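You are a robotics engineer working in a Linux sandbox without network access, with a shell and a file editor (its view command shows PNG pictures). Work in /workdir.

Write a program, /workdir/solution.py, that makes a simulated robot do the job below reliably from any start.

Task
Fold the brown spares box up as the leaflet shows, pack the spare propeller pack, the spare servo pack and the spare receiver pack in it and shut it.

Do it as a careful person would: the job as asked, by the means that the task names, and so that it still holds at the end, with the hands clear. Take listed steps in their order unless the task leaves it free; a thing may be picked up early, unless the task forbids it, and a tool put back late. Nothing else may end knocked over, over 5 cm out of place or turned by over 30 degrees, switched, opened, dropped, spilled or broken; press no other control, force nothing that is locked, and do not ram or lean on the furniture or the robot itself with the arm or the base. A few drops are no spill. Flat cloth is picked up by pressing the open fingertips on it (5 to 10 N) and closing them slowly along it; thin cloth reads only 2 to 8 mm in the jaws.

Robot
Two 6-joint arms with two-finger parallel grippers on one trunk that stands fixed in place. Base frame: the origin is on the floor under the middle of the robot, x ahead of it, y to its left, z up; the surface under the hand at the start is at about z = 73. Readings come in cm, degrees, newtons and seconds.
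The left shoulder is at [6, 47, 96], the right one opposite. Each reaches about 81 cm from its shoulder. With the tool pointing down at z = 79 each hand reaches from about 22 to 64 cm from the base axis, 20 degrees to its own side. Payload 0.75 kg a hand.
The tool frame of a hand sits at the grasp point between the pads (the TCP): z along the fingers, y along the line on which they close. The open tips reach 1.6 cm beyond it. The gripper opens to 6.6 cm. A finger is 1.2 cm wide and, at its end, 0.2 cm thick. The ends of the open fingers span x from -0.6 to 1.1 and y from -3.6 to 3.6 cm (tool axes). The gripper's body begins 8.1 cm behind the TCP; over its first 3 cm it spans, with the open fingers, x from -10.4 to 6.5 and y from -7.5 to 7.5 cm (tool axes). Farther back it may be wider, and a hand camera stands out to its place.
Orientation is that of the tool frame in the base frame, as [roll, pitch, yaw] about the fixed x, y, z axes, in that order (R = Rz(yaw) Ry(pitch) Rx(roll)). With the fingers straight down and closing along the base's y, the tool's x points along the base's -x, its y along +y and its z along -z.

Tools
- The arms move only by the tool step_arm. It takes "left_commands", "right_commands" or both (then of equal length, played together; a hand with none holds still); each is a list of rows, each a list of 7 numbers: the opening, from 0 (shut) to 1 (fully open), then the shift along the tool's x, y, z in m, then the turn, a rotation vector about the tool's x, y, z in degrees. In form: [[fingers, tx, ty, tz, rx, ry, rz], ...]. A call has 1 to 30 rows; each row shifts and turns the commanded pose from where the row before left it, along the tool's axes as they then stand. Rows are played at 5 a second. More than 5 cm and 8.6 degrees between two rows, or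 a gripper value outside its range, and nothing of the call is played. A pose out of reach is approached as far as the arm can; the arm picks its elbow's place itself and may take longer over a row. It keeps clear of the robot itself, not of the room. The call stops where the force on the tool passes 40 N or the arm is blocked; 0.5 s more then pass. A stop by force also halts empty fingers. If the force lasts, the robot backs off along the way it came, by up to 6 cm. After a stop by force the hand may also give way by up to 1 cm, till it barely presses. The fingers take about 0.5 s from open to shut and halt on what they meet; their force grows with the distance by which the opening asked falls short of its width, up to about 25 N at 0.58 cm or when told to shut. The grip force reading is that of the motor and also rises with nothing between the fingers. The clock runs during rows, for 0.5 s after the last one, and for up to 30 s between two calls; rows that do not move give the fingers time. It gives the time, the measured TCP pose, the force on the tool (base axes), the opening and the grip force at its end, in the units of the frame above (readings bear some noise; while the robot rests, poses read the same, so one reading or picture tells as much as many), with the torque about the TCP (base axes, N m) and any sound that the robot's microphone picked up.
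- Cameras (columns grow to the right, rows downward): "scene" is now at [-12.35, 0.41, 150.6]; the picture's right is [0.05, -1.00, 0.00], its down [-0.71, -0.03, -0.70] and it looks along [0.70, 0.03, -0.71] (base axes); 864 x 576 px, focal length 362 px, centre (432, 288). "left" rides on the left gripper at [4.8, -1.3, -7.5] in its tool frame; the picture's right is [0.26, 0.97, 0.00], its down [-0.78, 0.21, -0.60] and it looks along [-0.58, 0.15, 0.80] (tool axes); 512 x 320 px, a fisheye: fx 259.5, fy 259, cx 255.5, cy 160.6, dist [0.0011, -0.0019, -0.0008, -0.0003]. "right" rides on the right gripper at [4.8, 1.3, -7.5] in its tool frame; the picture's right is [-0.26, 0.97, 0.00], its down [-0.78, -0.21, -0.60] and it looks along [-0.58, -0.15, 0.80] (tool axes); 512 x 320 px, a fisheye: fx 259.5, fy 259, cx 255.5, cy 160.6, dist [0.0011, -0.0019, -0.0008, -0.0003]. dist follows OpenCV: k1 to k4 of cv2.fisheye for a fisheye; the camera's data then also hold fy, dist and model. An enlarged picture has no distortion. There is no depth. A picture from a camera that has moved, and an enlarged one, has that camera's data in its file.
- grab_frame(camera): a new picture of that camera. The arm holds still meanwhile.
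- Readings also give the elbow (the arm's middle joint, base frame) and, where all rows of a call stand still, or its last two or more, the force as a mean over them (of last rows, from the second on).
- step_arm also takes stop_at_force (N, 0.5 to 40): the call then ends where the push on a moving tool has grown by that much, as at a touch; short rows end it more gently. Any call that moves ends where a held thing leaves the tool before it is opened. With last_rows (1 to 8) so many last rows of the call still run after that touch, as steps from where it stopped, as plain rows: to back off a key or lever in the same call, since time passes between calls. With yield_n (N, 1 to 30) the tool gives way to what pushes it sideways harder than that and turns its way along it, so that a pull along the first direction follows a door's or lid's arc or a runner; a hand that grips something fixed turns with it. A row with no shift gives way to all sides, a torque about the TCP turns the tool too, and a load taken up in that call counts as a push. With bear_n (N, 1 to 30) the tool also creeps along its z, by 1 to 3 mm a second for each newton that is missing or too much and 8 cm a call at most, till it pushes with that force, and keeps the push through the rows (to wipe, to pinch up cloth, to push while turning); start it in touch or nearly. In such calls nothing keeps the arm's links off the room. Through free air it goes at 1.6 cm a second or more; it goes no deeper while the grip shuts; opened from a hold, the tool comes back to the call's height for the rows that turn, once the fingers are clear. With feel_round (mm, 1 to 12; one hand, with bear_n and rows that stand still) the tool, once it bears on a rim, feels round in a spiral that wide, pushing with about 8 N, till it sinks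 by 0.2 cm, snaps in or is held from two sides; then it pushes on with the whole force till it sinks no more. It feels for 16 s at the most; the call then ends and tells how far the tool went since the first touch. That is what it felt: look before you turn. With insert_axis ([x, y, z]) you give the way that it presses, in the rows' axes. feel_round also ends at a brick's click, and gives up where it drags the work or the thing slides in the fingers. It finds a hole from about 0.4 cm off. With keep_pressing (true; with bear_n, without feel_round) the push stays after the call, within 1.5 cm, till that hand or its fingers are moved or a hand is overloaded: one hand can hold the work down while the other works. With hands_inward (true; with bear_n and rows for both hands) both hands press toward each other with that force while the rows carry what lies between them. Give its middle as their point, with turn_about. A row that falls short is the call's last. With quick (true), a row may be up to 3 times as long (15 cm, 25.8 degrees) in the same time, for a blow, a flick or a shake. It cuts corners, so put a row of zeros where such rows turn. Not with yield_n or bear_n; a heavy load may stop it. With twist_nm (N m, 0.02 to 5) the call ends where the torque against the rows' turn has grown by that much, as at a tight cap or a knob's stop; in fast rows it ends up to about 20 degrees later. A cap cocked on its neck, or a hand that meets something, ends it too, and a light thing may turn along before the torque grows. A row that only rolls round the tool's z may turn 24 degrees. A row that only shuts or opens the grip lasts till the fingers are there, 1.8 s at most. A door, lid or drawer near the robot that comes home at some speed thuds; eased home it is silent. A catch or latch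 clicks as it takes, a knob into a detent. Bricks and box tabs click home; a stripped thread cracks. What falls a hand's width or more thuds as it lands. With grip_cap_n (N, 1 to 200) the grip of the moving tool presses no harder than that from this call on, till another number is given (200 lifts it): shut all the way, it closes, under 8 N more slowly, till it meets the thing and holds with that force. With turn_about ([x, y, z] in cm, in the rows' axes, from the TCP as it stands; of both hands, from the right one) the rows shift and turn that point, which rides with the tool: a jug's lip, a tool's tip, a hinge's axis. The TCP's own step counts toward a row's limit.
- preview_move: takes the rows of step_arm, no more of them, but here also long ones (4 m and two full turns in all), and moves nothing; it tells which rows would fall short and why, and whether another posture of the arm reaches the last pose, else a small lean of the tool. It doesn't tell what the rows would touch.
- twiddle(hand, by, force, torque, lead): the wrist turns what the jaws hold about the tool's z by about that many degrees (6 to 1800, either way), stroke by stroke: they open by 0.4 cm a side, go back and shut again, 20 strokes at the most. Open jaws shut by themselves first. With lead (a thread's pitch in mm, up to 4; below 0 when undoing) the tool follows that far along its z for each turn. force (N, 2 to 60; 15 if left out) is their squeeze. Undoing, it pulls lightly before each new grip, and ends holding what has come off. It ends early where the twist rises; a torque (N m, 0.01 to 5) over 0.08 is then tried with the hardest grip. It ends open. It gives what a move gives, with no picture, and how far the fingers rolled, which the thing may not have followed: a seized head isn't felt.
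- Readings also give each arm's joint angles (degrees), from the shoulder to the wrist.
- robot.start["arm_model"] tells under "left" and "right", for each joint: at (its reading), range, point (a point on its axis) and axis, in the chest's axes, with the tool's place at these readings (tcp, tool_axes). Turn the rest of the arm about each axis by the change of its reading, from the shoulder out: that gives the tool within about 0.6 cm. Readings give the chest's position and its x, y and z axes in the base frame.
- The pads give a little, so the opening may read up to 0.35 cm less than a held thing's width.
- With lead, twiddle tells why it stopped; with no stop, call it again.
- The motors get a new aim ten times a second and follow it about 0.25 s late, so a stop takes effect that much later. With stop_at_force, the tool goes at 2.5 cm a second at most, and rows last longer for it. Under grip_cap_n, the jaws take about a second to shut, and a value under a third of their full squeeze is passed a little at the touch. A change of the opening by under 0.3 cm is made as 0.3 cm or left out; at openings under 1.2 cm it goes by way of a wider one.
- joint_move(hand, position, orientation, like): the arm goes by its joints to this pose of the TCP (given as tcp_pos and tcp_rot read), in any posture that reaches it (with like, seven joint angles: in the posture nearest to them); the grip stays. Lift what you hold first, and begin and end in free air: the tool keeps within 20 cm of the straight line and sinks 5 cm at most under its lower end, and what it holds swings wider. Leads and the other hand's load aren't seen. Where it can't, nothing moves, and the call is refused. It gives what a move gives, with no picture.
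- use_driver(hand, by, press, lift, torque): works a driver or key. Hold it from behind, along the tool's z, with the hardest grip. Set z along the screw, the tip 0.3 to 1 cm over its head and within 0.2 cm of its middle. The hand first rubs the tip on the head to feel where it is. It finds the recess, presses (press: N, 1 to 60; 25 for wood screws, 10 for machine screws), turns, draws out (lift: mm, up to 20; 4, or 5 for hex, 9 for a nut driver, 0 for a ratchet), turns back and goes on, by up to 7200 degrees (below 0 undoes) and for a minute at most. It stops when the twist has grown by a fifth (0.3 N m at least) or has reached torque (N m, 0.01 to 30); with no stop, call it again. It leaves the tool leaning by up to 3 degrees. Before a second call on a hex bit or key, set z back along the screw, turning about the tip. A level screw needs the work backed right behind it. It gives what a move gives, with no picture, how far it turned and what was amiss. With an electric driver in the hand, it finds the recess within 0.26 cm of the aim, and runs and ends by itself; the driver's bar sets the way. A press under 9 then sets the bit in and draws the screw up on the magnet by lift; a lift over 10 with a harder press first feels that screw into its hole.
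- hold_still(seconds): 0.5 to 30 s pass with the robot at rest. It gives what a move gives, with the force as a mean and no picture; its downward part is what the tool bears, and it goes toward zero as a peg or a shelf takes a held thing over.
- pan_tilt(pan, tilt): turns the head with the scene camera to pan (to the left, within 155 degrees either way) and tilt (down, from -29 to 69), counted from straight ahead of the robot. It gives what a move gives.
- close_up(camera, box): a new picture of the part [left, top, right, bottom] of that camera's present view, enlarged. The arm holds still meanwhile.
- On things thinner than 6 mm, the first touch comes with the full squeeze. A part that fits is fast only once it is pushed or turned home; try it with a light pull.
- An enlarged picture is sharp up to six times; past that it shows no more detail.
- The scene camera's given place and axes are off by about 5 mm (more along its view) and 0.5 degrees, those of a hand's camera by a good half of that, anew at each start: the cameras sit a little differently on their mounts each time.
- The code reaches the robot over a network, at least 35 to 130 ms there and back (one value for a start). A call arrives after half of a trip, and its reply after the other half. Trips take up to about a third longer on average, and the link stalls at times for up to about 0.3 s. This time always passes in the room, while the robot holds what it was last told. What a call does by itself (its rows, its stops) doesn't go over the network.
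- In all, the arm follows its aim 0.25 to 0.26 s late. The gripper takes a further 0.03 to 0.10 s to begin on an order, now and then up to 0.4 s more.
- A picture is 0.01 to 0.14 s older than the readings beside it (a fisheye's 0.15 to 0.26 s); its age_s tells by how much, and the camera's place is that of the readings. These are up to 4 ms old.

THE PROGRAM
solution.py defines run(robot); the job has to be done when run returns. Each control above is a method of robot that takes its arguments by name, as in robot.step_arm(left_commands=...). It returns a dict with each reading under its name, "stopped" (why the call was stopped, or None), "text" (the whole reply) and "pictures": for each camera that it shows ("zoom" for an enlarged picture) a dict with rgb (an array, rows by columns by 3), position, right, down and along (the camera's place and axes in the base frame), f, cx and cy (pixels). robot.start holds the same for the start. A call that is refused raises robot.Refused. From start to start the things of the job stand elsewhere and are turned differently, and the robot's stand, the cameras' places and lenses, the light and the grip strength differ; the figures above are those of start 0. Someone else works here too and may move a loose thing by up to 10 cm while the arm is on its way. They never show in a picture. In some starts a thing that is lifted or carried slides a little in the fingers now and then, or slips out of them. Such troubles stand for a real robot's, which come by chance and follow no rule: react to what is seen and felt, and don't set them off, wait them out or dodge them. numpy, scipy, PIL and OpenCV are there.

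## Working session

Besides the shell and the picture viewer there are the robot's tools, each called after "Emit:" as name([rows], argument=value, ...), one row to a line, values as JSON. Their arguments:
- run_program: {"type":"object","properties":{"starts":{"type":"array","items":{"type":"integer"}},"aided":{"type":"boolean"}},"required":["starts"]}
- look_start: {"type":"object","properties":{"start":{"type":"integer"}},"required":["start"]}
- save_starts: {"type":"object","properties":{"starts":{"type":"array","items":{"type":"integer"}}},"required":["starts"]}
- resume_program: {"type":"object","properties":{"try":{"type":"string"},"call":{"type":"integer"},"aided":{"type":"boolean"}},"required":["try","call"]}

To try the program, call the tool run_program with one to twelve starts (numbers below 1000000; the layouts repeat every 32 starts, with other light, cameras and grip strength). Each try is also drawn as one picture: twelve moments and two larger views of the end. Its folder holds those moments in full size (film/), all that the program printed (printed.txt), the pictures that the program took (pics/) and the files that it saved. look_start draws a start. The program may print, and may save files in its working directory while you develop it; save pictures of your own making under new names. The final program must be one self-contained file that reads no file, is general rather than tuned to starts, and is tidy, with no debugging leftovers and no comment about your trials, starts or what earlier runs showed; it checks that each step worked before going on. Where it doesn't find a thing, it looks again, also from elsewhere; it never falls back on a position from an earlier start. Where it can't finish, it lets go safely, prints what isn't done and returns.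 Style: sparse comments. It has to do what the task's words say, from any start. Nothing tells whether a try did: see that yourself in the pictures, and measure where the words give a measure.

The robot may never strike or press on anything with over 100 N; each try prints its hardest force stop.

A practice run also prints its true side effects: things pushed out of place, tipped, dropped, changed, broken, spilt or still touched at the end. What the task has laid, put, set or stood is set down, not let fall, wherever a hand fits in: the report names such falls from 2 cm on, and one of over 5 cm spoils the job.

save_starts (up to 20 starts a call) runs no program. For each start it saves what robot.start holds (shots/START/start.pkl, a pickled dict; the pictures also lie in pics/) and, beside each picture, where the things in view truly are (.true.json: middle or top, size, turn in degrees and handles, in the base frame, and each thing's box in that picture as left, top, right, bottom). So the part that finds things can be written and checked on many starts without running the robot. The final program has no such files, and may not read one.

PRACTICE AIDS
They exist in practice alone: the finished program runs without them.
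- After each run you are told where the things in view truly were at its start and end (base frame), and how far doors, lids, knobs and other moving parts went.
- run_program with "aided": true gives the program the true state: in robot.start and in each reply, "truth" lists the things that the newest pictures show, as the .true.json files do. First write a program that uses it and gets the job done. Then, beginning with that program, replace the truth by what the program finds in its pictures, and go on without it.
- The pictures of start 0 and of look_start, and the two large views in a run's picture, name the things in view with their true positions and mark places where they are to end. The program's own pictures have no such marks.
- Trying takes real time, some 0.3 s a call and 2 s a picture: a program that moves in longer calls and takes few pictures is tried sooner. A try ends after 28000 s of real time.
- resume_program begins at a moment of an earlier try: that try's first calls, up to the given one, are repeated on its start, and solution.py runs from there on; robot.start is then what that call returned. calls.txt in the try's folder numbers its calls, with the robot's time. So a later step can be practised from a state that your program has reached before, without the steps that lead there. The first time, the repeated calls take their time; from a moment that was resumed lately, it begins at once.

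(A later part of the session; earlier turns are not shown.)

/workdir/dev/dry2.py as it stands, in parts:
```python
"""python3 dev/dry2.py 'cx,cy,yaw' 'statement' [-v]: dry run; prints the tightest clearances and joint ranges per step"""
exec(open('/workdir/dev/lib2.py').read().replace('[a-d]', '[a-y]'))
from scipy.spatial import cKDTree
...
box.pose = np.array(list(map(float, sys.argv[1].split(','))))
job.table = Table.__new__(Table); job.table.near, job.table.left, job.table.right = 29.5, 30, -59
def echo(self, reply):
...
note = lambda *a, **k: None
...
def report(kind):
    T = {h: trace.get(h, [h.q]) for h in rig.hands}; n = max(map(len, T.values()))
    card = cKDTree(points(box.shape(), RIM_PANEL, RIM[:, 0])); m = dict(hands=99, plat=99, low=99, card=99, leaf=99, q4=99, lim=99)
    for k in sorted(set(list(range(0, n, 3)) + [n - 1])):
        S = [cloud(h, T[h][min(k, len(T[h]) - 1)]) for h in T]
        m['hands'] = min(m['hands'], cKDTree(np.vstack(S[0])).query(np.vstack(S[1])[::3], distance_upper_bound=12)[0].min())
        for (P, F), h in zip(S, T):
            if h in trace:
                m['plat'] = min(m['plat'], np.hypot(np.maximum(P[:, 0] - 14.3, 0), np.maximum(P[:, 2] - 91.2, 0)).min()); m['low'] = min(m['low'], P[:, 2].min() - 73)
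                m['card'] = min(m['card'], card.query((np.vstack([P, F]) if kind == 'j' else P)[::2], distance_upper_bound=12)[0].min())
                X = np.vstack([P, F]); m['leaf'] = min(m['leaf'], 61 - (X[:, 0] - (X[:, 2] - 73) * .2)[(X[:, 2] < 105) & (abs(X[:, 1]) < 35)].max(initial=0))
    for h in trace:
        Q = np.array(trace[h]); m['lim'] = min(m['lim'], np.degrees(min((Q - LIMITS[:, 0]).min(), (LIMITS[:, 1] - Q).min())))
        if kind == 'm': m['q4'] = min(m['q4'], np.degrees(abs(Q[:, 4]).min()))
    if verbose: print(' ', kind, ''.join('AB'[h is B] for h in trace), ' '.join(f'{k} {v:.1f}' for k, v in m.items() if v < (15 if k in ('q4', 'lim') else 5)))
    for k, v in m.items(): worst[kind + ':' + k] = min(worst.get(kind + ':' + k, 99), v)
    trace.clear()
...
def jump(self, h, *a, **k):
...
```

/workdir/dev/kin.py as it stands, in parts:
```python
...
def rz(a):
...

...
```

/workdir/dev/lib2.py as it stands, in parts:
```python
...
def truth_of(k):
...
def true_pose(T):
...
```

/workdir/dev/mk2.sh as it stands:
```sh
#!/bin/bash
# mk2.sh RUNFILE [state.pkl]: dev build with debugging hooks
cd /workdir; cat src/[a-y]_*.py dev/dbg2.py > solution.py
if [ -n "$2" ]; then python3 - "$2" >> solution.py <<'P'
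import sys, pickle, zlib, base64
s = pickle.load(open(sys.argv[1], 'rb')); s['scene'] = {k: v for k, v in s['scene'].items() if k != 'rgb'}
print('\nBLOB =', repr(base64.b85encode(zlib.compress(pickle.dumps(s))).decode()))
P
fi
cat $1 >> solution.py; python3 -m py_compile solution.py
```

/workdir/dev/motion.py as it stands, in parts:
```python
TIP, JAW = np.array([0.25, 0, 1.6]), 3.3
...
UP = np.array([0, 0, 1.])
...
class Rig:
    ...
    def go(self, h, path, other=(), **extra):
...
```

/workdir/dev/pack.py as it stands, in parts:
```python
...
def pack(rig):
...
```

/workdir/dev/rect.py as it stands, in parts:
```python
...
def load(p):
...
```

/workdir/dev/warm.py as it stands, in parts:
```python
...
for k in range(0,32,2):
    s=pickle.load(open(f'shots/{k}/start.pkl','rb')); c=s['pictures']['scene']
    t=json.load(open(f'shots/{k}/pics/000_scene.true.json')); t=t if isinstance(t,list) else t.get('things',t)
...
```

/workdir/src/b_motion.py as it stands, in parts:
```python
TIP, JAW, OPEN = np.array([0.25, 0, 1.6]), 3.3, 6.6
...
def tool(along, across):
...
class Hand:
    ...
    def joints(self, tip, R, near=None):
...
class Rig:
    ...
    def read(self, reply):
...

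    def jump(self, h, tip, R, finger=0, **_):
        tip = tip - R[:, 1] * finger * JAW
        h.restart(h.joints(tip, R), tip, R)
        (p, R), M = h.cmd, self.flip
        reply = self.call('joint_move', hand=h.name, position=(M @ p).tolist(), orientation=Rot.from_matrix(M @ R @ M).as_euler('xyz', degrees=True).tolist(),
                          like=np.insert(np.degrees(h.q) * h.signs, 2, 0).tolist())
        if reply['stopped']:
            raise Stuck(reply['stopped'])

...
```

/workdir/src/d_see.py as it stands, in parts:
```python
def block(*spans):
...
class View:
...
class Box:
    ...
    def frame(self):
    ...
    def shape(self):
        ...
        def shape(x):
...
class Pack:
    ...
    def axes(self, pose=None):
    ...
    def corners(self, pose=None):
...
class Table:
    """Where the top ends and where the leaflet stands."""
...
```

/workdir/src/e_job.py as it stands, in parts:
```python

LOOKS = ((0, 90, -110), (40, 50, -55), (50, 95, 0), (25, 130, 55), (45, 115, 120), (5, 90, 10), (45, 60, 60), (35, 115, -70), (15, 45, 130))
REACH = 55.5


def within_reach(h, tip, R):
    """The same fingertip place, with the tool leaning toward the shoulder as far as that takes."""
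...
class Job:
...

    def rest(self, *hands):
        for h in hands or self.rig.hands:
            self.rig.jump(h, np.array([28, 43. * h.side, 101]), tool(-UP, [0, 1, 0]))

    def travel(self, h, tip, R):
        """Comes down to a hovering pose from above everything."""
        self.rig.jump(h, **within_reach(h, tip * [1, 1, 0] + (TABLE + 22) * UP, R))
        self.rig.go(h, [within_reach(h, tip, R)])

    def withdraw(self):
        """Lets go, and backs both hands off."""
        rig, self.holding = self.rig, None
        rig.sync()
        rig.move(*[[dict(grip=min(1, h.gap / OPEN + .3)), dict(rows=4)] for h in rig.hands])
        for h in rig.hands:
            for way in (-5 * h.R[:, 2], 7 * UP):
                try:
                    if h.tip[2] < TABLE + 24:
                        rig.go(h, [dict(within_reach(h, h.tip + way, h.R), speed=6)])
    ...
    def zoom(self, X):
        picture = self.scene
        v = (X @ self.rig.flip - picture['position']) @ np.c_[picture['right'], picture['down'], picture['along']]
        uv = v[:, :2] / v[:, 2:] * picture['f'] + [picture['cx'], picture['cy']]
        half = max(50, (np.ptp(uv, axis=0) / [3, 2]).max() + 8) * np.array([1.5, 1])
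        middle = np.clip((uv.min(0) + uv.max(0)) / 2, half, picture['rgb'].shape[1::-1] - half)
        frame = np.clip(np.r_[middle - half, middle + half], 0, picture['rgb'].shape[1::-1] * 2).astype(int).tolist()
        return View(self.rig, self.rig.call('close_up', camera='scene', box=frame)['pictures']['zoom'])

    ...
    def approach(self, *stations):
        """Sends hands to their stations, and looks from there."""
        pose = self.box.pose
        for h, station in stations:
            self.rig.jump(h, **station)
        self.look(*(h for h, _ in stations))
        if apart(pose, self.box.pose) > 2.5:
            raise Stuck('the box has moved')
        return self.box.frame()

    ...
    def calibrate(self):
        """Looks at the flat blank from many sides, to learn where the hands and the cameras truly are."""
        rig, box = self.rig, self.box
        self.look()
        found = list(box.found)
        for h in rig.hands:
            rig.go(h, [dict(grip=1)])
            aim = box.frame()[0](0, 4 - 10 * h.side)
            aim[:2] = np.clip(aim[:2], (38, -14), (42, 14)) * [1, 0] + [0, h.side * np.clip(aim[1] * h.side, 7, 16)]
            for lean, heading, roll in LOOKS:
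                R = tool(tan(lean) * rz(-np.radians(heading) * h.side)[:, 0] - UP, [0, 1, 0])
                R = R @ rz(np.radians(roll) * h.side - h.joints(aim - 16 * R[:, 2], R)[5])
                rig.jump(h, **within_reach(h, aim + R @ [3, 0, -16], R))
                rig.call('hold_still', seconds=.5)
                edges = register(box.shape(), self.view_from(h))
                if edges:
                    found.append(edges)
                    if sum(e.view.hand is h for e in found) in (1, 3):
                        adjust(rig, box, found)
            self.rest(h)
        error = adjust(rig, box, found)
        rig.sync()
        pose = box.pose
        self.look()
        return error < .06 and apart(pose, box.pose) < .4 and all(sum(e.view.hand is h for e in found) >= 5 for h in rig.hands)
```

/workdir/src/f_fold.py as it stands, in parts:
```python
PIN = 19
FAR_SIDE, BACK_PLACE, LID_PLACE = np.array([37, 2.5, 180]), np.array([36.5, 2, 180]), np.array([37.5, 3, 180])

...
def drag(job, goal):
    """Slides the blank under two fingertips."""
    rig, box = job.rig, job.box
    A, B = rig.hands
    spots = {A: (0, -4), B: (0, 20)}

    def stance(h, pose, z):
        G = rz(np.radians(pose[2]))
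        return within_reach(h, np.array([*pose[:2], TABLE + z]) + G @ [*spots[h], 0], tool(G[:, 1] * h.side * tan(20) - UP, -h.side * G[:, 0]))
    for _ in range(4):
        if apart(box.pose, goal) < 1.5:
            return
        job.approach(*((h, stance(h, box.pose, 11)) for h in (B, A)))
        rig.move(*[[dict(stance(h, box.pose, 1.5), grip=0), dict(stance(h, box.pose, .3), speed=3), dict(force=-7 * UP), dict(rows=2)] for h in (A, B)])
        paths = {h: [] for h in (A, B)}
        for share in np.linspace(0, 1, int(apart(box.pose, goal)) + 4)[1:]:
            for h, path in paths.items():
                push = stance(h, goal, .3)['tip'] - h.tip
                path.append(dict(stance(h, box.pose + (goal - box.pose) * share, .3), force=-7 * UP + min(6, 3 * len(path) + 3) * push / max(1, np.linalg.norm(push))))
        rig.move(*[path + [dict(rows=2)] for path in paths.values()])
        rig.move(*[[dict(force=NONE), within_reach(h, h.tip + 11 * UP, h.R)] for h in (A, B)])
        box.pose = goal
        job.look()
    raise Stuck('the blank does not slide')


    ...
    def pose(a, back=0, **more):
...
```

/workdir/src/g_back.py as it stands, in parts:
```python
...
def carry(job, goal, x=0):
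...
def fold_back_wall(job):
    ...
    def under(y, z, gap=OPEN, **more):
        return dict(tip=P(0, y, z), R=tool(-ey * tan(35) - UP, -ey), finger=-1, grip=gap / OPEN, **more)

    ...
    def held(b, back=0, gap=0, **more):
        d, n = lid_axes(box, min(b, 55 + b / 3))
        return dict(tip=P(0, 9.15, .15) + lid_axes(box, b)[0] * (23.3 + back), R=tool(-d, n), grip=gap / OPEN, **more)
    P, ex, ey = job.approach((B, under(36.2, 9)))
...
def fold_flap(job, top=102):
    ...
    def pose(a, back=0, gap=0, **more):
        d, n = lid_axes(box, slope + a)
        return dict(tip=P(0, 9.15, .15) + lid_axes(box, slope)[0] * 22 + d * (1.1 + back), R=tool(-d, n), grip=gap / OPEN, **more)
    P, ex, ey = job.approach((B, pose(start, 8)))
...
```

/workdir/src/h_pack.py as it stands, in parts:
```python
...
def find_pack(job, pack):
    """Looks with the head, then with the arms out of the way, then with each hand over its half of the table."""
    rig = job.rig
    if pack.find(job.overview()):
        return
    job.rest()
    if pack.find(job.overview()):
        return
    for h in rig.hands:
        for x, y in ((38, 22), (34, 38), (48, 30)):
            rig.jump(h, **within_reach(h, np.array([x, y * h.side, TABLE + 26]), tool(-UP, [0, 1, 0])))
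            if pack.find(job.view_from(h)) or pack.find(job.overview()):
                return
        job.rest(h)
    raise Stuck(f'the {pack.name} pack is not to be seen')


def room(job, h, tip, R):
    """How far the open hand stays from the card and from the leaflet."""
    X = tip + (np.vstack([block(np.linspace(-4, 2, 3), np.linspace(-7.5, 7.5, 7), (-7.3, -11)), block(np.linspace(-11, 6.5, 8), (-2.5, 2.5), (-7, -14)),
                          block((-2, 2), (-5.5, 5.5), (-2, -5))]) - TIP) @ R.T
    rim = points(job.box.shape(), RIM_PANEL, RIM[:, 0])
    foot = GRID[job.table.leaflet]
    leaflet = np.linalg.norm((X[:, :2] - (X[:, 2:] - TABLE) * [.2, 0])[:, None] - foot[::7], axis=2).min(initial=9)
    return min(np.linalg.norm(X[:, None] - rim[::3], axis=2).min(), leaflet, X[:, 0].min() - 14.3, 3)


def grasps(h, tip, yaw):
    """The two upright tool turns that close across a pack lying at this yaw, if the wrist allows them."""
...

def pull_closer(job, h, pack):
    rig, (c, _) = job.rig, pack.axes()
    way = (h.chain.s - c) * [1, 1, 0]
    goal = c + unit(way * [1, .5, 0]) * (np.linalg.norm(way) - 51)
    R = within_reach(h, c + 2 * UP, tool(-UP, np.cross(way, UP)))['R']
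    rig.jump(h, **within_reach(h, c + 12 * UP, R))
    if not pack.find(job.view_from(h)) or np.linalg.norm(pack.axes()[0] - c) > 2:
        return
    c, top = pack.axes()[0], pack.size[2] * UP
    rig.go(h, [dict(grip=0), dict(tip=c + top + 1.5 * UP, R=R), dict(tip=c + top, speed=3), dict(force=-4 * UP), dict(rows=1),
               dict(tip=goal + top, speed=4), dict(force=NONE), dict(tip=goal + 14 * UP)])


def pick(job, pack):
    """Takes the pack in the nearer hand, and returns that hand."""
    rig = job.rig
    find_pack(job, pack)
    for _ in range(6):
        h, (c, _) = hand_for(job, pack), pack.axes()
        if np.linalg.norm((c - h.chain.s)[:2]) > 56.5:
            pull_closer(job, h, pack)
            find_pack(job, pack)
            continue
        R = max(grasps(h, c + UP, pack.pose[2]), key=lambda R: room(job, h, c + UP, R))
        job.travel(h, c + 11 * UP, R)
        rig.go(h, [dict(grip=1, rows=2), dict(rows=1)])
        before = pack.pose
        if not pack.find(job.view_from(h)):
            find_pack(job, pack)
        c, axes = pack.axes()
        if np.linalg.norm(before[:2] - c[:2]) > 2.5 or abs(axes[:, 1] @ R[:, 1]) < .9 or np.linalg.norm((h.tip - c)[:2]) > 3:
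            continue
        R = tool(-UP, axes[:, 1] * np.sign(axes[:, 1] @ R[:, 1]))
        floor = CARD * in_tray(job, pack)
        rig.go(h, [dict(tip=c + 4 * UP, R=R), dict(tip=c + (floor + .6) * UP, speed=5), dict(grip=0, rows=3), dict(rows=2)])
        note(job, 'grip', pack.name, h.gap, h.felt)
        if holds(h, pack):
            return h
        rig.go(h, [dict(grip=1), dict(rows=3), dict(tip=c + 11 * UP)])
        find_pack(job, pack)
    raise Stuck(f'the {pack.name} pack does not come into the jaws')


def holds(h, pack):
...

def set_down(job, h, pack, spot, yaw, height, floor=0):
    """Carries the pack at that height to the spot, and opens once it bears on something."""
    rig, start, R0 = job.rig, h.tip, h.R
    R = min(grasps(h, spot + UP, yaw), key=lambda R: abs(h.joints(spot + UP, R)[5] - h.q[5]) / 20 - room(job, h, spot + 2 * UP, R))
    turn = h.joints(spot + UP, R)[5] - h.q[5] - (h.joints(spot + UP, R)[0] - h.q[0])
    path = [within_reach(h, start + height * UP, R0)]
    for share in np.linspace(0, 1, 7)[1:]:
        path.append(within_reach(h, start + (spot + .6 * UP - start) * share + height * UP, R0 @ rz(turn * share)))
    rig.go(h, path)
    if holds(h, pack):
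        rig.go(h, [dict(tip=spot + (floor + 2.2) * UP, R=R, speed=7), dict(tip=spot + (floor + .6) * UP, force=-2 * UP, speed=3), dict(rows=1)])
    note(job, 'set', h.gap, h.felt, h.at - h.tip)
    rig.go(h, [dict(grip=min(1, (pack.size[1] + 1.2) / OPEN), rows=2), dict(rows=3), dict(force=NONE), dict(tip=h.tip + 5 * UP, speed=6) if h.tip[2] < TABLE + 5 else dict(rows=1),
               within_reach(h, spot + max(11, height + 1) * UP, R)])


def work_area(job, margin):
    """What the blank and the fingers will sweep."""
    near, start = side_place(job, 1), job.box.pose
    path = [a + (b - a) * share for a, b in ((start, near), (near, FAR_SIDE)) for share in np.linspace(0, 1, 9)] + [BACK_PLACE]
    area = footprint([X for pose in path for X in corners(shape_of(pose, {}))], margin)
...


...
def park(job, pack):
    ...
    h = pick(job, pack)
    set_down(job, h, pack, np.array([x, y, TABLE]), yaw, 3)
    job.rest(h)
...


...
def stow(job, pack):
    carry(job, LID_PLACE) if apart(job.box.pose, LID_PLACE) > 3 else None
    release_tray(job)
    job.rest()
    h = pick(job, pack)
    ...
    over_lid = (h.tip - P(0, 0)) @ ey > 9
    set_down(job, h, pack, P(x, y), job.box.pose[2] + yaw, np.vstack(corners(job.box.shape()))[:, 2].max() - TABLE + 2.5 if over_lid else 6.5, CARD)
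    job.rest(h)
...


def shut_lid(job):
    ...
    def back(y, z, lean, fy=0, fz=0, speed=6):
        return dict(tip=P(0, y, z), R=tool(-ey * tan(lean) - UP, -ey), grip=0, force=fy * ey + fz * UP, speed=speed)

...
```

```bash
cd /workdir; cat > /tmp/t8.py <<'P'
exec(open('/workdir/dev/lib2.py').read().replace('[a-d]','[a-y]'))
for k in range(32):
    s=pickle.load(open(f'shots/{k}/start.pkl','rb')); T=truth_of(k)
    class R: start=s
    job=Job(R)
    v=View(job.rig,s['pictures']['scene']); job.box.pose=true_pose(T)
    for p in job.packs:
        t=T[f'spare {p.name} pack']; p.pose=np.array([*t['centre'][:2],t['yaw']%180])
    t=job.table=Table(v,np.array([job.box.pose]+[p.pose for p in job.packs]))
    p=job.packs[2].pose
    print(k, t.near, t.left, t.right, 'box', job.box.pose.round(), 'prop', p.round(), 'rel', round(p[0]-t.near), round(p[1]-t.right), [q.pose.round().tolist() for q in job.packs[:2]])
P
python3 /tmp/t8.py; cat dev/body.py
```

```text
0 28.0 46.0 -42.5 box [ 49.   5. 174.] prop [ 37. -32. 152.] rel 9 10 [[36.0, 39.0, 66.0], [63.0, 34.0, 33.0]]
1 23.5 45.5 -43.5 box [ 44.   8. 186.] prop [ 43. -35.  15.] rel 19 9 [[37.0, 33.0, 39.0], [47.0, 41.0, 45.0]]
2 23.0 42.0 -47.0 box [ 38.   6. 181.] prop [ 46. -38. 138.] rel 24 9 [[48.0, 33.0, 152.0], [59.0, 33.0, 177.0]]
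3 27.5 36.0 -53.5 box [ 46.  -3. 170.] prop [ 38. -45.  95.] rel 10 9 [[35.0, 31.0, 92.0], [63.0, 29.0, 109.0]]
4 22.5 36.5 -52.0 box [ 43.  -6. 198.] prop [ 31. -31. 122.] rel 9 21 [[32.0, 24.0, 156.0], [49.0, 22.0, 111.0]]
5 28.5 46.5 -43.0 box [ 47.   8. 153.] prop [ 55. -30.  85.] rel 26 14 [[44.0, 38.0, 10.0], [34.0, 28.0, 25.0]]
6 28.5 36.0 -53.5 box [ 43.   7. 164.] prop [ 47. -45. 152.] rel 19 9 [[67.0, 30.0, 92.0], [46.0, 32.0, 8.0]]
7 24.0 46.0 -43.5 box [ 44.   7. 161.] prop [ 54. -32. 141.] rel 30 11 [[31.0, 34.0, 143.0], [47.0, 38.0, 131.0]]
8 29.0 41.0 -47.5 box [ 51.   1. 182.] prop [ 41. -41.  21.] rel 12 7 [[45.0, 27.0, 97.0], [58.0, 34.0, 79.0]]
9 24.0 46.5 -42.5 box [ 40.   3. 199.] prop [ 35. -37.  32.] rel 11 6 [[36.0, 32.0, 17.0], [45.0, 29.0, 168.0]]
10 23.0 45.5 -44.0 box [ 36.  17. 182.] prop [ 37. -31.  30.] rel 14 13 [[32.0, 43.0, 57.0], [53.0, 39.0, 140.0]]
11 28.0 51.0 -38.0 box [ 41.  14. 190.] prop [ 38. -30.  26.] rel 10 8 [[36.0, 43.0, 11.0], [53.0, 42.0, 148.0]]
12 24.0 46.5 -42.0 box [ 40.   4. 189.] prop [ 30. -36. 132.] rel 6 6 [[32.0, 29.0, 54.0], [32.0, 39.0, 62.0]]
13 28.0 42.5 -47.5 box [ 46.   6. 173.] prop [ 41. -38. 118.] rel 13 10 [[38.0, 33.0, 102.0], [56.0, 36.0, 129.0]]
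14 27.0 51.5 -37.5 box [ 42.  15. 181.] prop [ 38. -25. 156.] rel 11 12 [[43.0, 44.0, 52.0], [56.0, 39.0, 20.0]]
15 23.0 51.0 -36.5 box [ 41.  14. 188.] prop [ 51. -26.  18.] rel 28 10 [[57.0, 34.0, 95.0], [45.0, 44.0, 141.0]]
16 28.5 51.5 -37.5 box [ 48.  16. 164.] prop [ 44. -27.  56.] rel 16 10 [[44.0, 45.0, 127.0], [61.0, 40.0, 44.0]]
17 23.5 30.0 -59.0 box [ 35.  -2. 188.] prop [ 55. -49. 166.] rel 31 10 [[28.0, 23.0, 60.0], [50.0, 26.0, 11.0]]
18 23.0 42.0 -47.0 box [ 43.   0. 148.] prop [ 48. -40.  47.] rel 25 7 [[36.0, 32.0, 11.0], [62.0, 34.0, 5.0]]
19 24.0 37.0 -52.5 box [ 34.  -3. 210.] prop [ 47. -44. 129.] rel 23 9 [[35.0, 30.0, 144.0], [45.0, 24.0, 43.0]]
20 29.5 36.5 -53.0 box [ 45.   5. 166.] prop [ 51. -38. 124.] rel 21 15 [[36.0, 28.0, 153.0], [65.0, 22.0, 151.0]]
21 23.5 38.0 -51.5 box [ 39.  -5. 171.] prop [ 45. -45.  23.] rel 22 6 [[32.0, 32.0, 8.0], [35.0, 22.0, 169.0]]
22 28.0 41.5 -48.5 box [ 48.   0. 187.] prop [ 38. -39. 112.] rel 10 10 [[34.0, 28.0, 169.0], [66.0, 24.0, 19.0]]
23 23.0 42.5 -46.0 box [ 42.   7. 200.] prop [ 34. -36. 116.] rel 11 10 [[29.0, 29.0, 113.0], [55.0, 26.0, 97.0]]
24 28.0 32.0 -56.0 box [ 44.  -2. 179.] prop [ 38. -46.  17.] rel 10 10 [[65.0, 18.0, 20.0], [51.0, 24.0, 64.0]]
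25 28.5 35.5 -54.5 box [ 46.   2. 169.] prop [ 46. -41. 168.] rel 17 14 [[52.0, 27.0, 131.0], [35.0, 25.0, 58.0]]
26 23.5 41.0 -48.5 box [ 44.   6. 182.] prop [ 33. -39.   3.] rel 9 10 [[27.0, 7.0, 85.0], [43.0, 34.0, 86.0]]
27 28.5 47.0 -42.0 box [ 42.   9. 148.] prop [ 60. -25.  85.] rel 32 17 [[44.0, 35.0, 141.0], [58.0, 31.0, 94.0]]
28 24.0 36.0 -53.0 box [44. -8.  4.] prop [ 42. -42. 112.] rel 18 11 [[43.0, 34.0, 165.0], [30.0, 31.0, 178.0]]
29 23.5 40.5 -47.0 box [ 41.   6. 151.] prop [ 34. -36. 119.] rel 11 11 [[30.0, 26.0, 106.0], [57.0, 28.0, 12.0]]
30 23.5 42.0 -47.0 box [ 36.   7. 184.] prop [ 41. -38. 137.] rel 18 9 [[38.0, 33.0, 53.0], [56.0, 32.0, 75.0]]
31 23.5 41.0 -48.0 box [ 40.   5. 185.] prop [ 54. -38.  55.] rel 30 10 [[55.0, 29.0, 151.0], [65.0, 28.0, 158.0]]


def _block(x0, x1, y0, y1, z0, z1, step=0.8):
    g = [np.linspace(a, b, max(2, int(abs(b - a) / step) + 2)) for a, b in ((x0, x1), (y0, y1), (z0, z1))]
    P = np.stack(np.meshgrid(*g, indexing='ij'), -1)
    keep = np.ones(P.shape[:3], bool)
    keep[1:-1, 1:-1, 1:-1] = False
    return P[keep]


def hand_points(gap, side):
    parts = [_block(-2, 2.3, -7.5, 7.5, -7.3, -10.5), _block(-4.3, -2, -6, 6, -8.5, -11), _block(-4.3, 1.5, -2.5, 2.5, -11, -14),
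             _block(-11, -4, -2.4, 2.4, -9.5, -14), _block(3.5, 6.3, -1.3 * side - 1.3, -1.3 * side + 1.3, -6.4, -9), _block(-2.9, 2.9, -2.9, 2.9, -13, -23)]
    fingers = []
    for z in np.linspace(1.6, -7.3, 24):
        x0, x1 = np.interp(-z, [-1.6, 5.2, 6, 7.3], [-0.3, -2.8, -2.5, -1.5]), np.interp(-z, [-1.6, 5.2, 6, 7.3], [0.8, 3.2, 3.0, 1.5])
        y0, y1 = np.interp(-z, [-1.6, 6], [0, 0.3]), np.interp(-z, [-1.6, 4.6, 7.3], [0.2, 2.6, 2.6])
        b = _block(x0, x1, gap / 2 + y0, gap / 2 + y1, z, z, 0.5)
        fingers += [b, b * [1, -1, 1]]
    return np.vstack(parts), np.vstack(fingers)


def arm_points(h, tip, R, grip):
    body, fingers = hand_points(grip * 6.6, h.side)
    p = np.asarray(tip) - R @ TIP
    q = h.chain.ik(p, R)
    pts = [p + body @ R.T, p + fingers @ R.T]
    if q is not None:
        Bm = rz(q[0]) @ ry(q[1] + q[2] - np.pi / 2)
        pts.append(p - R[:, 2] * HAND + _block(-30, 0, -2.8, 2.8, -2.8, 2.8, 1.5) @ Bm.T)
    return np.vstack(pts), q


def clearance(rig, a=None, b=None):
    from scipy.spatial import cKDTree
    a = a or (rig.A.tip, rig.A.R, rig.A.grip)
    b = b or (rig.B.tip, rig.B.R, rig.B.grip)
    (PA, qa), (PB, qb) = arm_points(rig.A, *a), arm_points(rig.B, *b)
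    d = cKDTree(PA).query(PB)[0].min()
    plat = [np.hypot(np.maximum(P[:, 0] - 14.3, 0), np.maximum(P[:, 2] - 91.2, 0)).min() for P in (PA, PB)]
    qs = ['--' if q is None else np.round(np.degrees(q[2:])).astype(int).tolist() for q in (qa, qb)]
    return f'hands {d:.1f} plat {plat[0]:.1f} {plat[1]:.1f} q {qs[0]} {qs[1]}'
```

```bash
cd /workdir; python3 - <<'P'
import re
def sub(f, a, b):
    s = open(f).read(); assert a in s, (f, a); open(f, 'w').write(s.replace(a, b, 1))
sub('src/e_job.py', '''REACH = 55.5
''', '''REACH = 55.5
BODY = np.vstack([block(np.linspace(-4, 2, 3), np.linspace(-7.5, 7.5, 7), (-7.3, -11)), block(np.linspace(-11, 6.5, 8), (-2.5, 2.5), (-7, -14)),
                  block((-2, 2), (-5.5, 5.5), (-2, -5))]) - TIP
''')
sub('src/e_job.py', '''        for h in hands or self.rig.hands:
            self.rig.jump(h, np.array([28, 43. * h.side, 101]), tool(-UP, [0, 1, 0]))

    def travel(self, h, tip, R):
        """Comes down to a hovering pose from above everything."""
        self.rig.jump(h, **within_reach(h, tip * [1, 1, 0] + (TABLE + 22) * UP, R))
        self.rig.go(h, [within_reach(h, tip, R)])
''', '''        for h in hands or self.rig.hands:
            if h.tip[0] > 38 and h.tip[1] * h.side > 12:
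                self.rig.jump(h, np.array([32, h.tip[1], TABLE + 24]), h.R)
            self.rig.jump(h, np.array([28, 43. * h.side, 101]), tool(-UP, [0, 1, 0]))

    def inboard(self, tip, R):
        """The fingertip place, shifted till the hand is over the table: furniture stands close beside its far part."""
        X, table = tip + BODY @ R.T, self.table
        y = X[X[:, 0] > table.near + 22.5, 1]
        return tip + [0, max(0, table.right + .5 - y.min(initial=0)) - max(0, y.max(initial=0) - table.left + .5), 0]

    def travel(self, h, tip, R):
        """Comes down to a hovering pose from above everything."""
        tip = self.inboard(tip, R)
        self.rig.jump(h, **within_reach(h, np.array([min(tip[0], 32), tip[1], TABLE + 24]), R))
        self.rig.go(h, [dict(within_reach(h, place, R), speed=16) for place in (tip * [1, 1, 0] + (TABLE + 22) * UP, tip)])
''')
sub('src/h_pack.py', '''    """How far the open hand stays from the card and from the leaflet."""
    X = tip + (np.vstack([block(np.linspace(-4, 2, 3), np.linspace(-7.5, 7.5, 7), (-7.3, -11)), block(np.linspace(-11, 6.5, 8), (-2.5, 2.5), (-7, -14)),
                          block((-2, 2), (-5.5, 5.5), (-2, -5))]) - TIP) @ R.T
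''', '''    """How far the open hand stays from the card, the leaflet and the robot, and within the table."""
    X = tip + BODY @ R.T
''')
sub('src/h_pack.py', '''X[:, 0].min() - 14.3, 3)''', '''X[:, 0].min() - 14.3, 3 - np.linalg.norm(job.inboard(tip, R) - tip) / 2)''')
sub('src/h_pack.py', '''        job.travel(h, c + 11 * UP, R)
''', '''        job.travel(h, c + 11 * UP + R[:, 0] * pack.size[0] / 3, R)
''')
sub('src/h_pack.py', ''' or abs(axes[:, 1] @ R[:, 1]) < .9 or np.linalg.norm((h.tip - c)[:2]) > 3:''', ''' or abs(axes[:, 1] @ R[:, 1]) < .9 or np.linalg.norm((h.tip - c)[:2]) > 11:''')
sub('src/h_pack.py', '''        rig.go(h, [dict(tip=c + 4 * UP, R=R), dict(tip=c + (floor + .6) * UP, speed=5), dict(grip=0, rows=3), dict(rows=2)])
''', '''        rig.go(h, way_up(job, h, c + floor * UP, R)[::-1] + [dict(tip=c + (floor + .6) * UP, speed=5), dict(grip=0, rows=3), dict(rows=2)])
''')
sub('src/h_pack.py', '''dict(rows=3), dict(tip=c + 11 * UP)])''', '''dict(rows=3)] + way_up(job, h, c, R))''')
sub('src/h_pack.py', '''def pull_closer(''', '''def way_up(job, h, spot, R, height=9):
    """Waypoints from just over a pack up to that height, stepping in from the table's edge first."""
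    return [dict(within_reach(h, tip, R), speed=7) for tip in (spot + 2.9 * UP, job.inboard(spot + 2.9 * UP, R), job.inboard(spot + height * UP, R))]


def pull_closer(''')
s = open('src/h_pack.py').read()
a, b = s.index('def set_down('), s.index('def work_area(')
s = s[:a] + '''def set_down(job, h, pack, spot, yaw, height):
    """Carries the pack at that height to the spot, and opens once it bears on something."""
    rig, R0 = job.rig, h.R
    R = min(grasps(h, spot + UP, yaw), key=lambda R: abs(h.joints(spot + UP, R)[5] - h.q[5]) / 20 - room(job, h, spot + 2 * UP, R))
    turn = h.joints(spot + UP, R)[5] - h.q[5] - (h.joints(spot + UP, R)[0] - h.q[0])
    path, down = way_up(job, h, h.tip - .6 * UP, R0, height), way_up(job, h, spot, R, height)[::-1]
    start, end = path[-1]['tip'], down[0]['tip']
    for share in np.linspace(0, 1, 13)[1:]:
        S = R0 @ rz(turn * share)
        path.append(within_reach(h, job.inboard(start + (end - start) * share, S), S))
    rig.go(h, path)
    if holds(h, pack):
        rig.go(h, down + [dict(tip=spot + .6 * UP, R=R, force=-2 * UP, speed=3), dict(rows=1)])
        note(job, 'set', h.gap, h.felt, h.at - h.tip)
        rig.go(h, [dict(grip=min(1, (pack.size[1] + 1.2) / OPEN), rows=2), dict(rows=3), dict(force=NONE)] + way_up(job, h, spot, R, max(11, height)))


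''' + s[b:]
s = s.replace("np.array([x, y, TABLE]), yaw, 3)", "np.array([x, y, TABLE]), yaw, 4)").replace("set_down(job, h, pack, P(x, y), job.box.pose[2] + yaw, np.vstack(corners(job.box.shape()))[:, 2].max() - TABLE + 2.5 if over_lid else 6.5, CARD)", "set_down(job, h, pack, P(x, y, CARD), job.box.pose[2] + yaw, np.vstack(corners(job.box.shape()))[:, 2].max() - TABLE + 3 if over_lid else 7.2)")
s = s.replace('''    rig.jump(h, **within_reach(h, c + 12 * UP, R))
    if not pack.find''', '''    job.travel(h, c + 12 * UP, R)
    if not pack.find''').replace('''            rig.jump(h, **within_reach(h, np.array([x, y * h.side, TABLE + 26]), tool(-UP, [0, 1, 0])))''', '''            rig.jump(h, **within_reach(h, np.array([x, y * h.side, TABLE + 26]), tool(-UP, [0, 1, 0])))''').replace("((38, 22), (34, 38), (48, 30))", "((33, 36), (36, 24), (42, 14))")
open('src/h_pack.py', 'w').write(s)
sub('dev/dry2.py', "leaf=99, q4=99", "leaf=99, part=99, q4=99")
sub('dev/dry2.py', "                X = np.vstack([P, F]);", "                m['part'] = min(m['part'], np.linalg.norm(np.maximum(np.c_[job.table.near + 24.5 - P[:, 0], P[:, 1] - job.table.right + 1, 89.5 - P[:, 2], P[:, 2] - 115], 0), axis=1).min())\n                X = np.vstack([P, F]);")
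sub('dev/dry2.py', "= 29.5, 30, -59", "= 22.5, 52, -36.5; job.table.leaflet = (GRID[..., 0] > 61) & (abs(GRID[..., 1] - 5) < 20)")
P
python3 dev/dry2.py 41,14,188 'job.rest();job.calibrate();fold_side(job,1);fold_side(job,-1);fold_front_ear(job,1);fold_front_ear(job,-1);lift_front(job);raise_front(job);roll_front(job);fold_back_ear(job,1);fold_back_ear(job,-1);fold_back_wall(job);fold_wing(job,1);fold_wing(job,-1);fold_flap(job);job.rest();shut_lid(job)'
```

```text
job.rest() | j:part 2.7
job.calibrate() | j:part 0.0
fold_side(job,1) | j:part 2.0 m:hands 2.8 m:low 2.3 m:card 2.2 m:lim 11.1
fold_side(job,-1) | m:low 2.3 m:card 1.1 m:lim 8.6
fold_front_ear(job,1) | m:low 2.3
fold_front_ear(job,-1) | m:low 2.3
lift_front(job) | m:low 2.3 m:card 2.0
raise_front(job) | m:hands 4.0 m:low 2.3 m:card 2.3
roll_front(job) | m:low 2.3 m:card 1.6
fold_back_ear(job,1) | m:hands 2.6 m:lim 14.3
fold_back_ear(job,-1) | m:hands 2.6 m:lim 8.0 j:hands 1.8
fold_back_wall(job) | m:hands 2.6 m:part 0.0 j:hands 2.6 j:part 0.0
fold_wing(job,1) | j:card 3.8 j:part 0.0 m:plat 1.9 m:card 2.4 m:lim 10.7
fold_wing(job,-1) | j:part 2.3 m:card 2.4 m:part 2.3
fold_flap(job) | j:card 2.8 j:part 0.0 m:part 0.0
job.rest() | j:card 0.1 j:part 1.3
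shut_lid(job) | j:part 0.0 m:low 3.7 m:card 0.2 m:part 0.0
```

```bash
cd /workdir; python3 - <<'P'
def sub(f, a, b):
    s = open(f).read(); assert a in s, (f, a); open(f, 'w').write(s.replace(a, b, 1))
sub('dev/dry2.py', "m['part'] = min(m['part'], np.linalg.norm(np.maximum(np.c_[job.table.near + 24.5 - P[:, 0], P[:, 1] - job.table.right + 1, 89.5 - P[:, 2], P[:, 2] - 115], 0), axis=1).min())",
 "D = np.c_[job.table.near + 24.5 - P[:, 0], P[:, 1] - job.table.right + 1, 89.5 - P[:, 2], P[:, 2] - 115]; d = np.linalg.norm(np.maximum(D, 0), axis=1) + np.minimum(D.max(1), 0)\n                if d.min() < m['part']: m['part'] = d.min(); where = (k, n, P[d.argmin()].round(), h.tip.round())")
sub('dev/dry2.py', "    for k, v in m.items(): worst", "    if verbose and m['part'] < 4: print('      ', where)\n    for k, v in m.items(): worst")
P
python3 dev/dry2.py 41,14,188 'job.rest();job.calibrate();fold_side(job,1);fold_side(job,-1);fold_front_ear(job,1);fold_front_ear(job,-1);lift_front(job);raise_front(job);roll_front(job);fold_back_ear(job,1);fold_back_ear(job,-1);fold_back_wall(job);fold_wing(job,1);fold_wing(job,-1);fold_flap(job);job.rest();shut_lid(job)' -v | grep -B1 -E "array|\|" | grep -v '^--' | sed 's/array//g'
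```

```text
  j B part 2.7
       (21, 31, ([ 45., -36., 116.]), ([ 28., -43., 101.]))
job.rest() | j:part 2.7
  j B part -0.1
       (12, 31, ([ 48., -38., 115.]), ([41., -4., 89.]))
  j B part 1.2
       (30, 31, ([ 46., -37., 100.]), ([ 41., -18.,  85.]))
  j B part 0.9
       (3, 31, ([ 46., -37.,  99.]), ([ 46., -15.,  87.]))
  j B part -0.3
       (30, 31, ([ 54., -38.,  98.]), ([ 48., -19.,  82.]))
  j B part -0.3
       (0, 31, ([ 54., -38.,  98.]), ([ 40., -11.,  89.]))
  j B part 3.6
       (18, 31, ([ 44., -36., 108.]), ([ 28., -43., 101.]))
job.calibrate() | j:part -0.3
  j B part 2.0
       (12, 31, ([ 46., -36., 110.]), ([44., -6., 84.]))
  m B low 2.3 card 2.4 lim 14.4
fold_side(job,1) | j:part 2.0 m:hands 2.8 m:low 2.3 m:card 2.2 m:lim 11.1
  m B low 2.3 card 2.0
fold_side(job,-1) | m:low 2.3 m:card 1.1 m:lim 8.6
  m B low 2.3
fold_front_ear(job,1) | m:low 2.3
  m B low 2.3
fold_front_ear(job,-1) | m:low 2.3
  m B low 2.3 card 2.0
lift_front(job) | m:low 2.3 m:card 2.0
  m B low 2.3 card 2.3
raise_front(job) | m:hands 4.0 m:low 2.3 m:card 2.3
  m AB hands 4.9 low 2.3 card 1.7
roll_front(job) | m:low 2.3 m:card 1.6
  m B hands 2.6
fold_back_ear(job,1) | m:hands 2.6 m:lim 14.3
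  m B hands 3.8 lim 9.0
fold_back_ear(job,-1) | m:hands 2.6 m:lim 8.0 j:hands 1.8
  j B part -1.4
       (27, 31, ([ 49., -39.,  95.]), ([ 37., -31.,  84.]))
  m B part -1.3
       (0, 8, ([ 48., -40.,  91.]), ([ 37., -31.,  76.]))
  m B part -0.1
       (0, 4, ([ 48., -38.,  90.]), ([ 37., -27.,  76.]))
  m AB card 4.9 part 0.4
       (0, 10, ([ 48., -37.,  89.]), ([ 37., -26.,  83.]))
  m B part 1.3
       (0, 12, ([ 48., -36.,  95.]), ([ 37., -20.,  92.]))
  m B part -1.2
       (33, 36, ([ 48., -39.,  99.]), ([ 37., -29.,  93.]))
fold_back_wall(job) | m:hands 2.6 m:part -1.3 j:hands 2.6 j:part -1.4
  j B card 3.8 part -1.2
       (0, 31, ([ 48., -39.,  99.]), ([ 26., -24.,  92.]))
  m B 
fold_wing(job,1) | j:card 3.8 j:part -1.2 m:plat 1.9 m:card 2.4 m:lim 10.7
  j B part 2.3
       (30, 31, ([ 49., -35., 101.]), ([ 48., -24.,  92.]))
  m AB card 2.4 part 2.3
       (0, 25, ([ 49., -35., 101.]), ([ 48., -13.,  90.]))
  m B 
fold_wing(job,-1) | j:part 2.3 m:card 2.4 m:part 2.3
  j B card 2.8 part -3.9
       (27, 31, ([ 51., -42.,  99.]), ([ 37., -33.,  90.]))
  m AB card 4.9 part -1.3
       (6, 14, ([ 48., -39.,  92.]), ([ 37., -26.,  86.]))
  m B part -1.2
       (0, 22, ([ 48., -39.,  93.]), ([ 37., -24.,  86.]))
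  m B 
fold_flap(job) | j:card 2.8 j:part -3.9 m:part -1.3
  j B part 1.3
       (12, 31, ([ 46., -37., 113.]), ([ 28., -43., 101.]))
job.rest() | j:card 0.1 j:part 1.3
  j B part -1.3
       (30, 31, ([ 48., -47.,  95.]), ([ 37., -36.,  95.]))
  m AB low 3.7 card 4.8 part -1.3
       (0, 16, ([ 48., -47.,  95.]), ([ 37., -22.,  82.]))
  m AB low 3.9 card 0.2 part 1.9
       (0, 16, ([ 48., -36.,  88.]), ([37., -7., 83.]))
  j B part 2.6
       (18, 31, ([ 45., -35., 109.]), ([ 28., -43., 101.]))
shut_lid(job) | j:part -1.3 m:low 3.7 m:card 0.2 m:part -1.3
```

```bash
cd /workdir; python3 - <<'P'
def sub(f, a, b):
    s = open(f).read(); assert a in s, (f, a); open(f, 'w').write(s.replace(a, b, 1))
sub('src/e_job.py', "np.array([28, 43. * h.side, 101])", "np.array([23, 40. * h.side, 102])")
sub('src/e_job.py', "(25, 130, 55), (45, 115, 120), (5, 90, 10), (45, 60, 60), (35, 115, -70), (15, 45, 130))", "(22, 115, 55), (42, 90, 120), (5, 90, 10), (45, 60, 60), (35, 100, -70), (15, 10, 130))")
sub('src/e_job.py', "(38, -14), (42, 14)) * [1, 0] + [0, h.side * np.clip(aim[1] * h.side, 7, 16)]", "(37, -14), (40, 14)) * [1, 0] + [0, h.side * np.clip(aim[1] * h.side, 5, 16)]")
sub('src/g_back.py', "R=tool(-ey * tan(35) - UP, -ey), finger=-1,", "R=tool(-ey * tan(35) - UP, ey), finger=1,")
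sub('src/g_back.py', "(23.3 + back), R=tool(-d, n)", "(23.3 + back), R=tool(-d, -n)")
sub('src/g_back.py', "(1.1 + back), R=tool(-d, n)", "(1.1 + back), R=tool(-d, -n)")
sub('src/h_pack.py', "R=tool(-ey * tan(lean) - UP, -ey), grip=0", "R=tool(-ey * tan(lean) - UP, ey), grip=0")
P
python3 dev/dry2.py 41,14,188 'job.rest();job.calibrate();fold_side(job,1);fold_side(job,-1);fold_front_ear(job,1);fold_front_ear(job,-1);lift_front(job);raise_front(job);roll_front(job);fold_back_ear(job,1);fold_back_ear(job,-1);fold_back_wall(job);fold_wing(job,1);fold_wing(job,-1);fold_flap(job);job.rest();shut_lid(job)' -v | grep -B1 -E "array|\||STUCK" | grep -v '^--' | sed 's/array//g' | grep -v "^  m"
```

```text
  j B 
job.rest() | 
  j B part 2.9 lim 3.3
       (24, 31, ([ 46., -35.,  91.]), ([ 39., -16.,  85.]))
  j B part 3.7
       (6, 31, ([ 45., -35.,  99.]), ([ 42., -13.,  87.]))
  j B part 3.5
       (30, 31, ([ 44., -36., 100.]), ([ 41., -18.,  83.]))
  j B part 3.5
       (0, 31, ([ 44., -36., 100.]), ([38., -9., 89.]))
  j B 
job.calibrate() | j:part 2.9 j:lim 3.3
fold_side(job,1) | m:hands 2.8 m:low 2.3 m:card 2.2 m:lim 11.1
fold_side(job,-1) | m:low 2.3 m:card 1.1 m:lim 8.6
fold_front_ear(job,1) | m:low 2.3
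fold_front_ear(job,-1) | m:low 2.3
lift_front(job) | m:low 2.3 m:card 2.0
raise_front(job) | m:hands 4.0 m:low 2.3 m:card 2.3
roll_front(job) | m:low 2.3 m:card 1.6
fold_back_ear(job,1) | m:hands 2.6 m:lim 14.3
fold_back_ear(job,-1) | m:hands 2.6 m:lim 8.0 j:hands 1.8
  j B part 1.3
       (24, 31, ([ 46., -39., 104.]), ([ 37., -31.,  84.]))
       (0, 8, ([ 43., -38.,  91.]), ([ 37., -31.,  76.]))
STUCK the right arm is at the end of a joint
fold_back_wall(job) | m:hands 2.6 m:part 4.0 j:hands 2.6 j:part 1.3
STUCK the right arm is at the end of a joint
  j B plat 2.1 part -0.5 lim -0.9
       (30, 31, ([ 49., -38.,  91.]), ([ 48., -27.,  83.]))
       (0, 34, ([ 49., -38.,  91.]), ([ 48., -11.,  91.]))
STUCK the right hand cannot reach [46. -9. 91.]
fold_wing(job,-1) | j:plat 2.1 j:part -0.5 j:lim -0.9 m:part -0.5
  j B low -7.4 card 0.5 leaf -2.2 part -5.4 lim 4.4
       (15, 31, ([ 53., -43.,  95.]), ([ 37., -38.,  73.]))
STUCK the right arm is at the end of a joint
fold_flap(job) | j:low -7.4 j:card 0.5 j:leaf -2.2 j:part -5.4 j:lim 4.4 m:low -7.4 m:lim 4.4
  j B card 1.1 lim -2.0
job.rest() | j:card 0.1 j:lim -2.0
  j B part 4.0
       (30, 31, ([ 43., -43.,  97.]), ([ 37., -36.,  95.]))
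       (0, 16, ([ 43., -43.,  97.]), ([ 37., -22.,  82.]))
STUCK the right arm is at the end of a joint
shut_lid(job) | j:part 4.0 m:low 3.7 m:card 3.6 m:part 4.0
```

```bash
cd /workdir; python3 - <<'P'
def sub(f, a, b):
    s = open(f).read(); assert a in s, (f, a); open(f, 'w').write(s.replace(a, b, 1))
sub('src/g_back.py', "R=tool(-ey * tan(35) - UP, ey), finger=1,", "R=tool(-ey * tan(35) - UP, -ey), finger=-1,")
sub('src/g_back.py', "(23.3 + back), R=tool(-d, -n)", "(23.3 + back), R=tool(-d, n)")
sub('src/g_back.py', "(1.1 + back), R=tool(-d, -n)", "(1.1 + back), R=tool(-d, n)")
sub('src/h_pack.py', "R=tool(-ey * tan(lean) - UP, ey), grip=0", "R=tool(-ey * tan(lean) - UP, -ey), grip=0")
sub('src/f_fold.py', "FAR_SIDE, BACK_PLACE, LID_PLACE = np.array([37, 2.5, 180]), np.array([36.5, 2, 180]), np.array([37.5, 3, 180])",
 "FAR_SIDE, BACK_PLACE, WING_PLACE, LID_PLACE = np.array([(37, 2.5, 180), (36.5, 2, 180), (38, 3, 180), (37, 3.5, 172)])")
sub('src/g_back.py', """    A, B = rig.hands
    carry(job, BACK_PLACE)""", """    A, B = rig.hands
    carry(job, LID_PLACE)""")
sub('src/g_back.py', """    carry(job, LID_PLACE)
    P, ex, ey = box.frame()
    rest =""", """    carry(job, WING_PLACE if s > 0 else LID_PLACE)
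    P, ex, ey = box.frame()
    rest =""")
sub('src/e_job.py', "(15, 10, 130))", "(15, 10, 120))")
P
python3 dev/dry2.py 41,14,188 'job.rest();job.calibrate();fold_side(job,1);fold_side(job,-1);fold_front_ear(job,1);fold_front_ear(job,-1);lift_front(job);raise_front(job);roll_front(job);fold_back_ear(job,1);fold_back_ear(job,-1);fold_back_wall(job);fold_wing(job,1);fold_wing(job,-1);fold_flap(job);job.rest();shut_lid(job)' -v | grep -B1 -E "array|\||STUCK" | grep -v '^--' | sed 's/array//g' | grep -v "^  m"
```

```text
  j B 
job.rest() | 
  j B part 2.9 lim 3.3
       (24, 31, ([ 46., -35.,  91.]), ([ 39., -16.,  85.]))
  j B part 3.7
       (6, 31, ([ 45., -35.,  99.]), ([ 42., -13.,  87.]))
  j B part 3.5
       (30, 31, ([ 44., -36., 100.]), ([ 41., -18.,  83.]))
  j B part 3.5
       (0, 31, ([ 44., -36., 100.]), ([38., -9., 89.]))
  j B 
job.calibrate() | j:part 2.9 j:lim 3.3
fold_side(job,1) | m:hands 2.8 m:low 2.3 m:card 2.2 m:lim 11.1
fold_side(job,-1) | m:low 2.3 m:card 1.1 m:lim 8.6
fold_front_ear(job,1) | m:low 2.3
fold_front_ear(job,-1) | m:low 2.3
lift_front(job) | m:low 2.3 m:card 2.0
raise_front(job) | m:hands 4.0 m:low 2.3 m:card 2.3
roll_front(job) | m:low 2.3 m:card 1.6
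fold_back_ear(job,1) | m:hands 2.6 m:lim 14.3
fold_back_ear(job,-1) | m:hands 2.6 m:lim 8.0 j:hands 1.8
  j B part 2.0
       (24, 31, ([ 47., -35.,  96.]), ([ 32., -30.,  84.]))
fold_back_wall(job) | m:hands 2.6 j:hands 2.6 j:part 2.0
fold_wing(job,1) | m:plat 2.7 m:card 2.4 m:lim 10.8 j:card 3.8
  j B part 2.8
       (30, 31, ([ 46., -35., 102.]), ([ 44., -24.,  92.]))
       (0, 25, ([ 46., -35., 102.]), ([ 46., -14.,  90.]))
fold_wing(job,-1) | m:card 2.4 m:part 2.8 j:part 2.8
  j B card 3.4 part -0.3
       (18, 31, ([ 47., -38., 110.]), ([ 32., -31.,  90.]))
fold_flap(job) | j:card 3.4 j:part -0.3
  j B 
job.rest() | j:card 0.1
  j B 
shut_lid(job) | m:low 3.7 m:card 0.2
```

```bash
cd /workdir; python3 - <<'P'
def sub(f, a, b):
    s = open(f).read(); assert a in s, (f, a); open(f, 'w').write(s.replace(a, b, 1))
sub('src/e_job.py', '''    def rest(self, *hands):
        for h in hands or self.rig.hands:
            if h.tip[0] > 38 and h.tip[1] * h.side > 12:
                self.rig.jump(h, np.array([32, h.tip[1], TABLE + 24]), h.R)
            self.rig.jump(h, np.array([23, 40. * h.side, 102]), tool(-UP, [0, 1, 0]))
''', '''    def fly(self, h, tip, R, finger=0, **_):
        """Goes by the joints; a swing far out to the side is drawn in, clear of the furniture beside the table."""
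        if h.tip[0] > 40 and max(h.tip[1] * h.side, tip[1] * h.side) > 27:
            self.rig.jump(h, **within_reach(h, np.array([33, h.tip[1], TABLE + 24]), h.R))
        self.rig.jump(h, tip - R[:, 1] * finger * JAW, R)

    def rest(self, *hands):
        for h in hands or self.rig.hands:
            self.fly(h, np.array([23, 40. * h.side, 102]), tool(-UP, [0, 1, 0]))
''')
sub('src/e_job.py', "self.rig.jump(h, **station)", "self.fly(h, **station)")
sub('src/e_job.py', "self.rig.jump(h, **within_reach(h, np.array([min(tip[0], 32)", "self.fly(h, **within_reach(h, np.array([min(tip[0], 32)")
sub('src/b_motion.py', """    def jump(self, h, tip, R, finger=0, **_):
        tip = tip - R[:, 1] * finger * JAW
""", """    def jump(self, h, tip, R):
""")
P
python3 dev/dry2.py 41,14,188 'job.rest();job.calibrate();fold_side(job,1);fold_side(job,-1);fold_front_ear(job,1);fold_front_ear(job,-1);lift_front(job);raise_front(job);roll_front(job);fold_back_ear(job,1);fold_back_ear(job,-1);fold_back_wall(job);fold_wing(job,1);fold_wing(job,-1);fold_flap(job);job.rest();shut_lid(job);job.rest()'; cat /tmp/r.py; cat dev/r2.py /tmp/r.py > /tmp/rr.py; dev/mk2.sh /tmp/rr.py
```

```text
job.rest() | 
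job.calibrate() | j:part 2.9 j:lim 3.3
fold_side(job,1) | m:hands 2.8 m:low 2.3 m:card 2.2 m:lim 11.1
fold_side(job,-1) | m:low 2.3 m:card 1.1 m:lim 8.6
fold_front_ear(job,1) | m:low 2.3
fold_front_ear(job,-1) | m:low 2.3
lift_front(job) | m:low 2.3 m:card 2.0
raise_front(job) | m:hands 4.0 m:low 2.3 m:card 2.3
roll_front(job) | m:low 2.3 m:card 1.6
fold_back_ear(job,1) | m:hands 2.6 m:lim 14.3
fold_back_ear(job,-1) | m:hands 2.6 m:lim 8.0 j:hands 1.8
fold_back_wall(job) | m:hands 2.6 j:hands 2.6 j:part 2.6
fold_wing(job,1) | m:plat 2.7 m:card 2.4 m:lim 10.8 j:card 3.8
fold_wing(job,-1) | m:card 2.4 m:part 2.8 j:part 2.8
fold_flap(job) | j:card 2.5 j:part 1.9
job.rest() | j:card 0.1
shut_lid(job) | m:low 3.7 m:card 0.2
job.rest() | 


def run(robot):
    steps_from(prepare(robot), 0)
```

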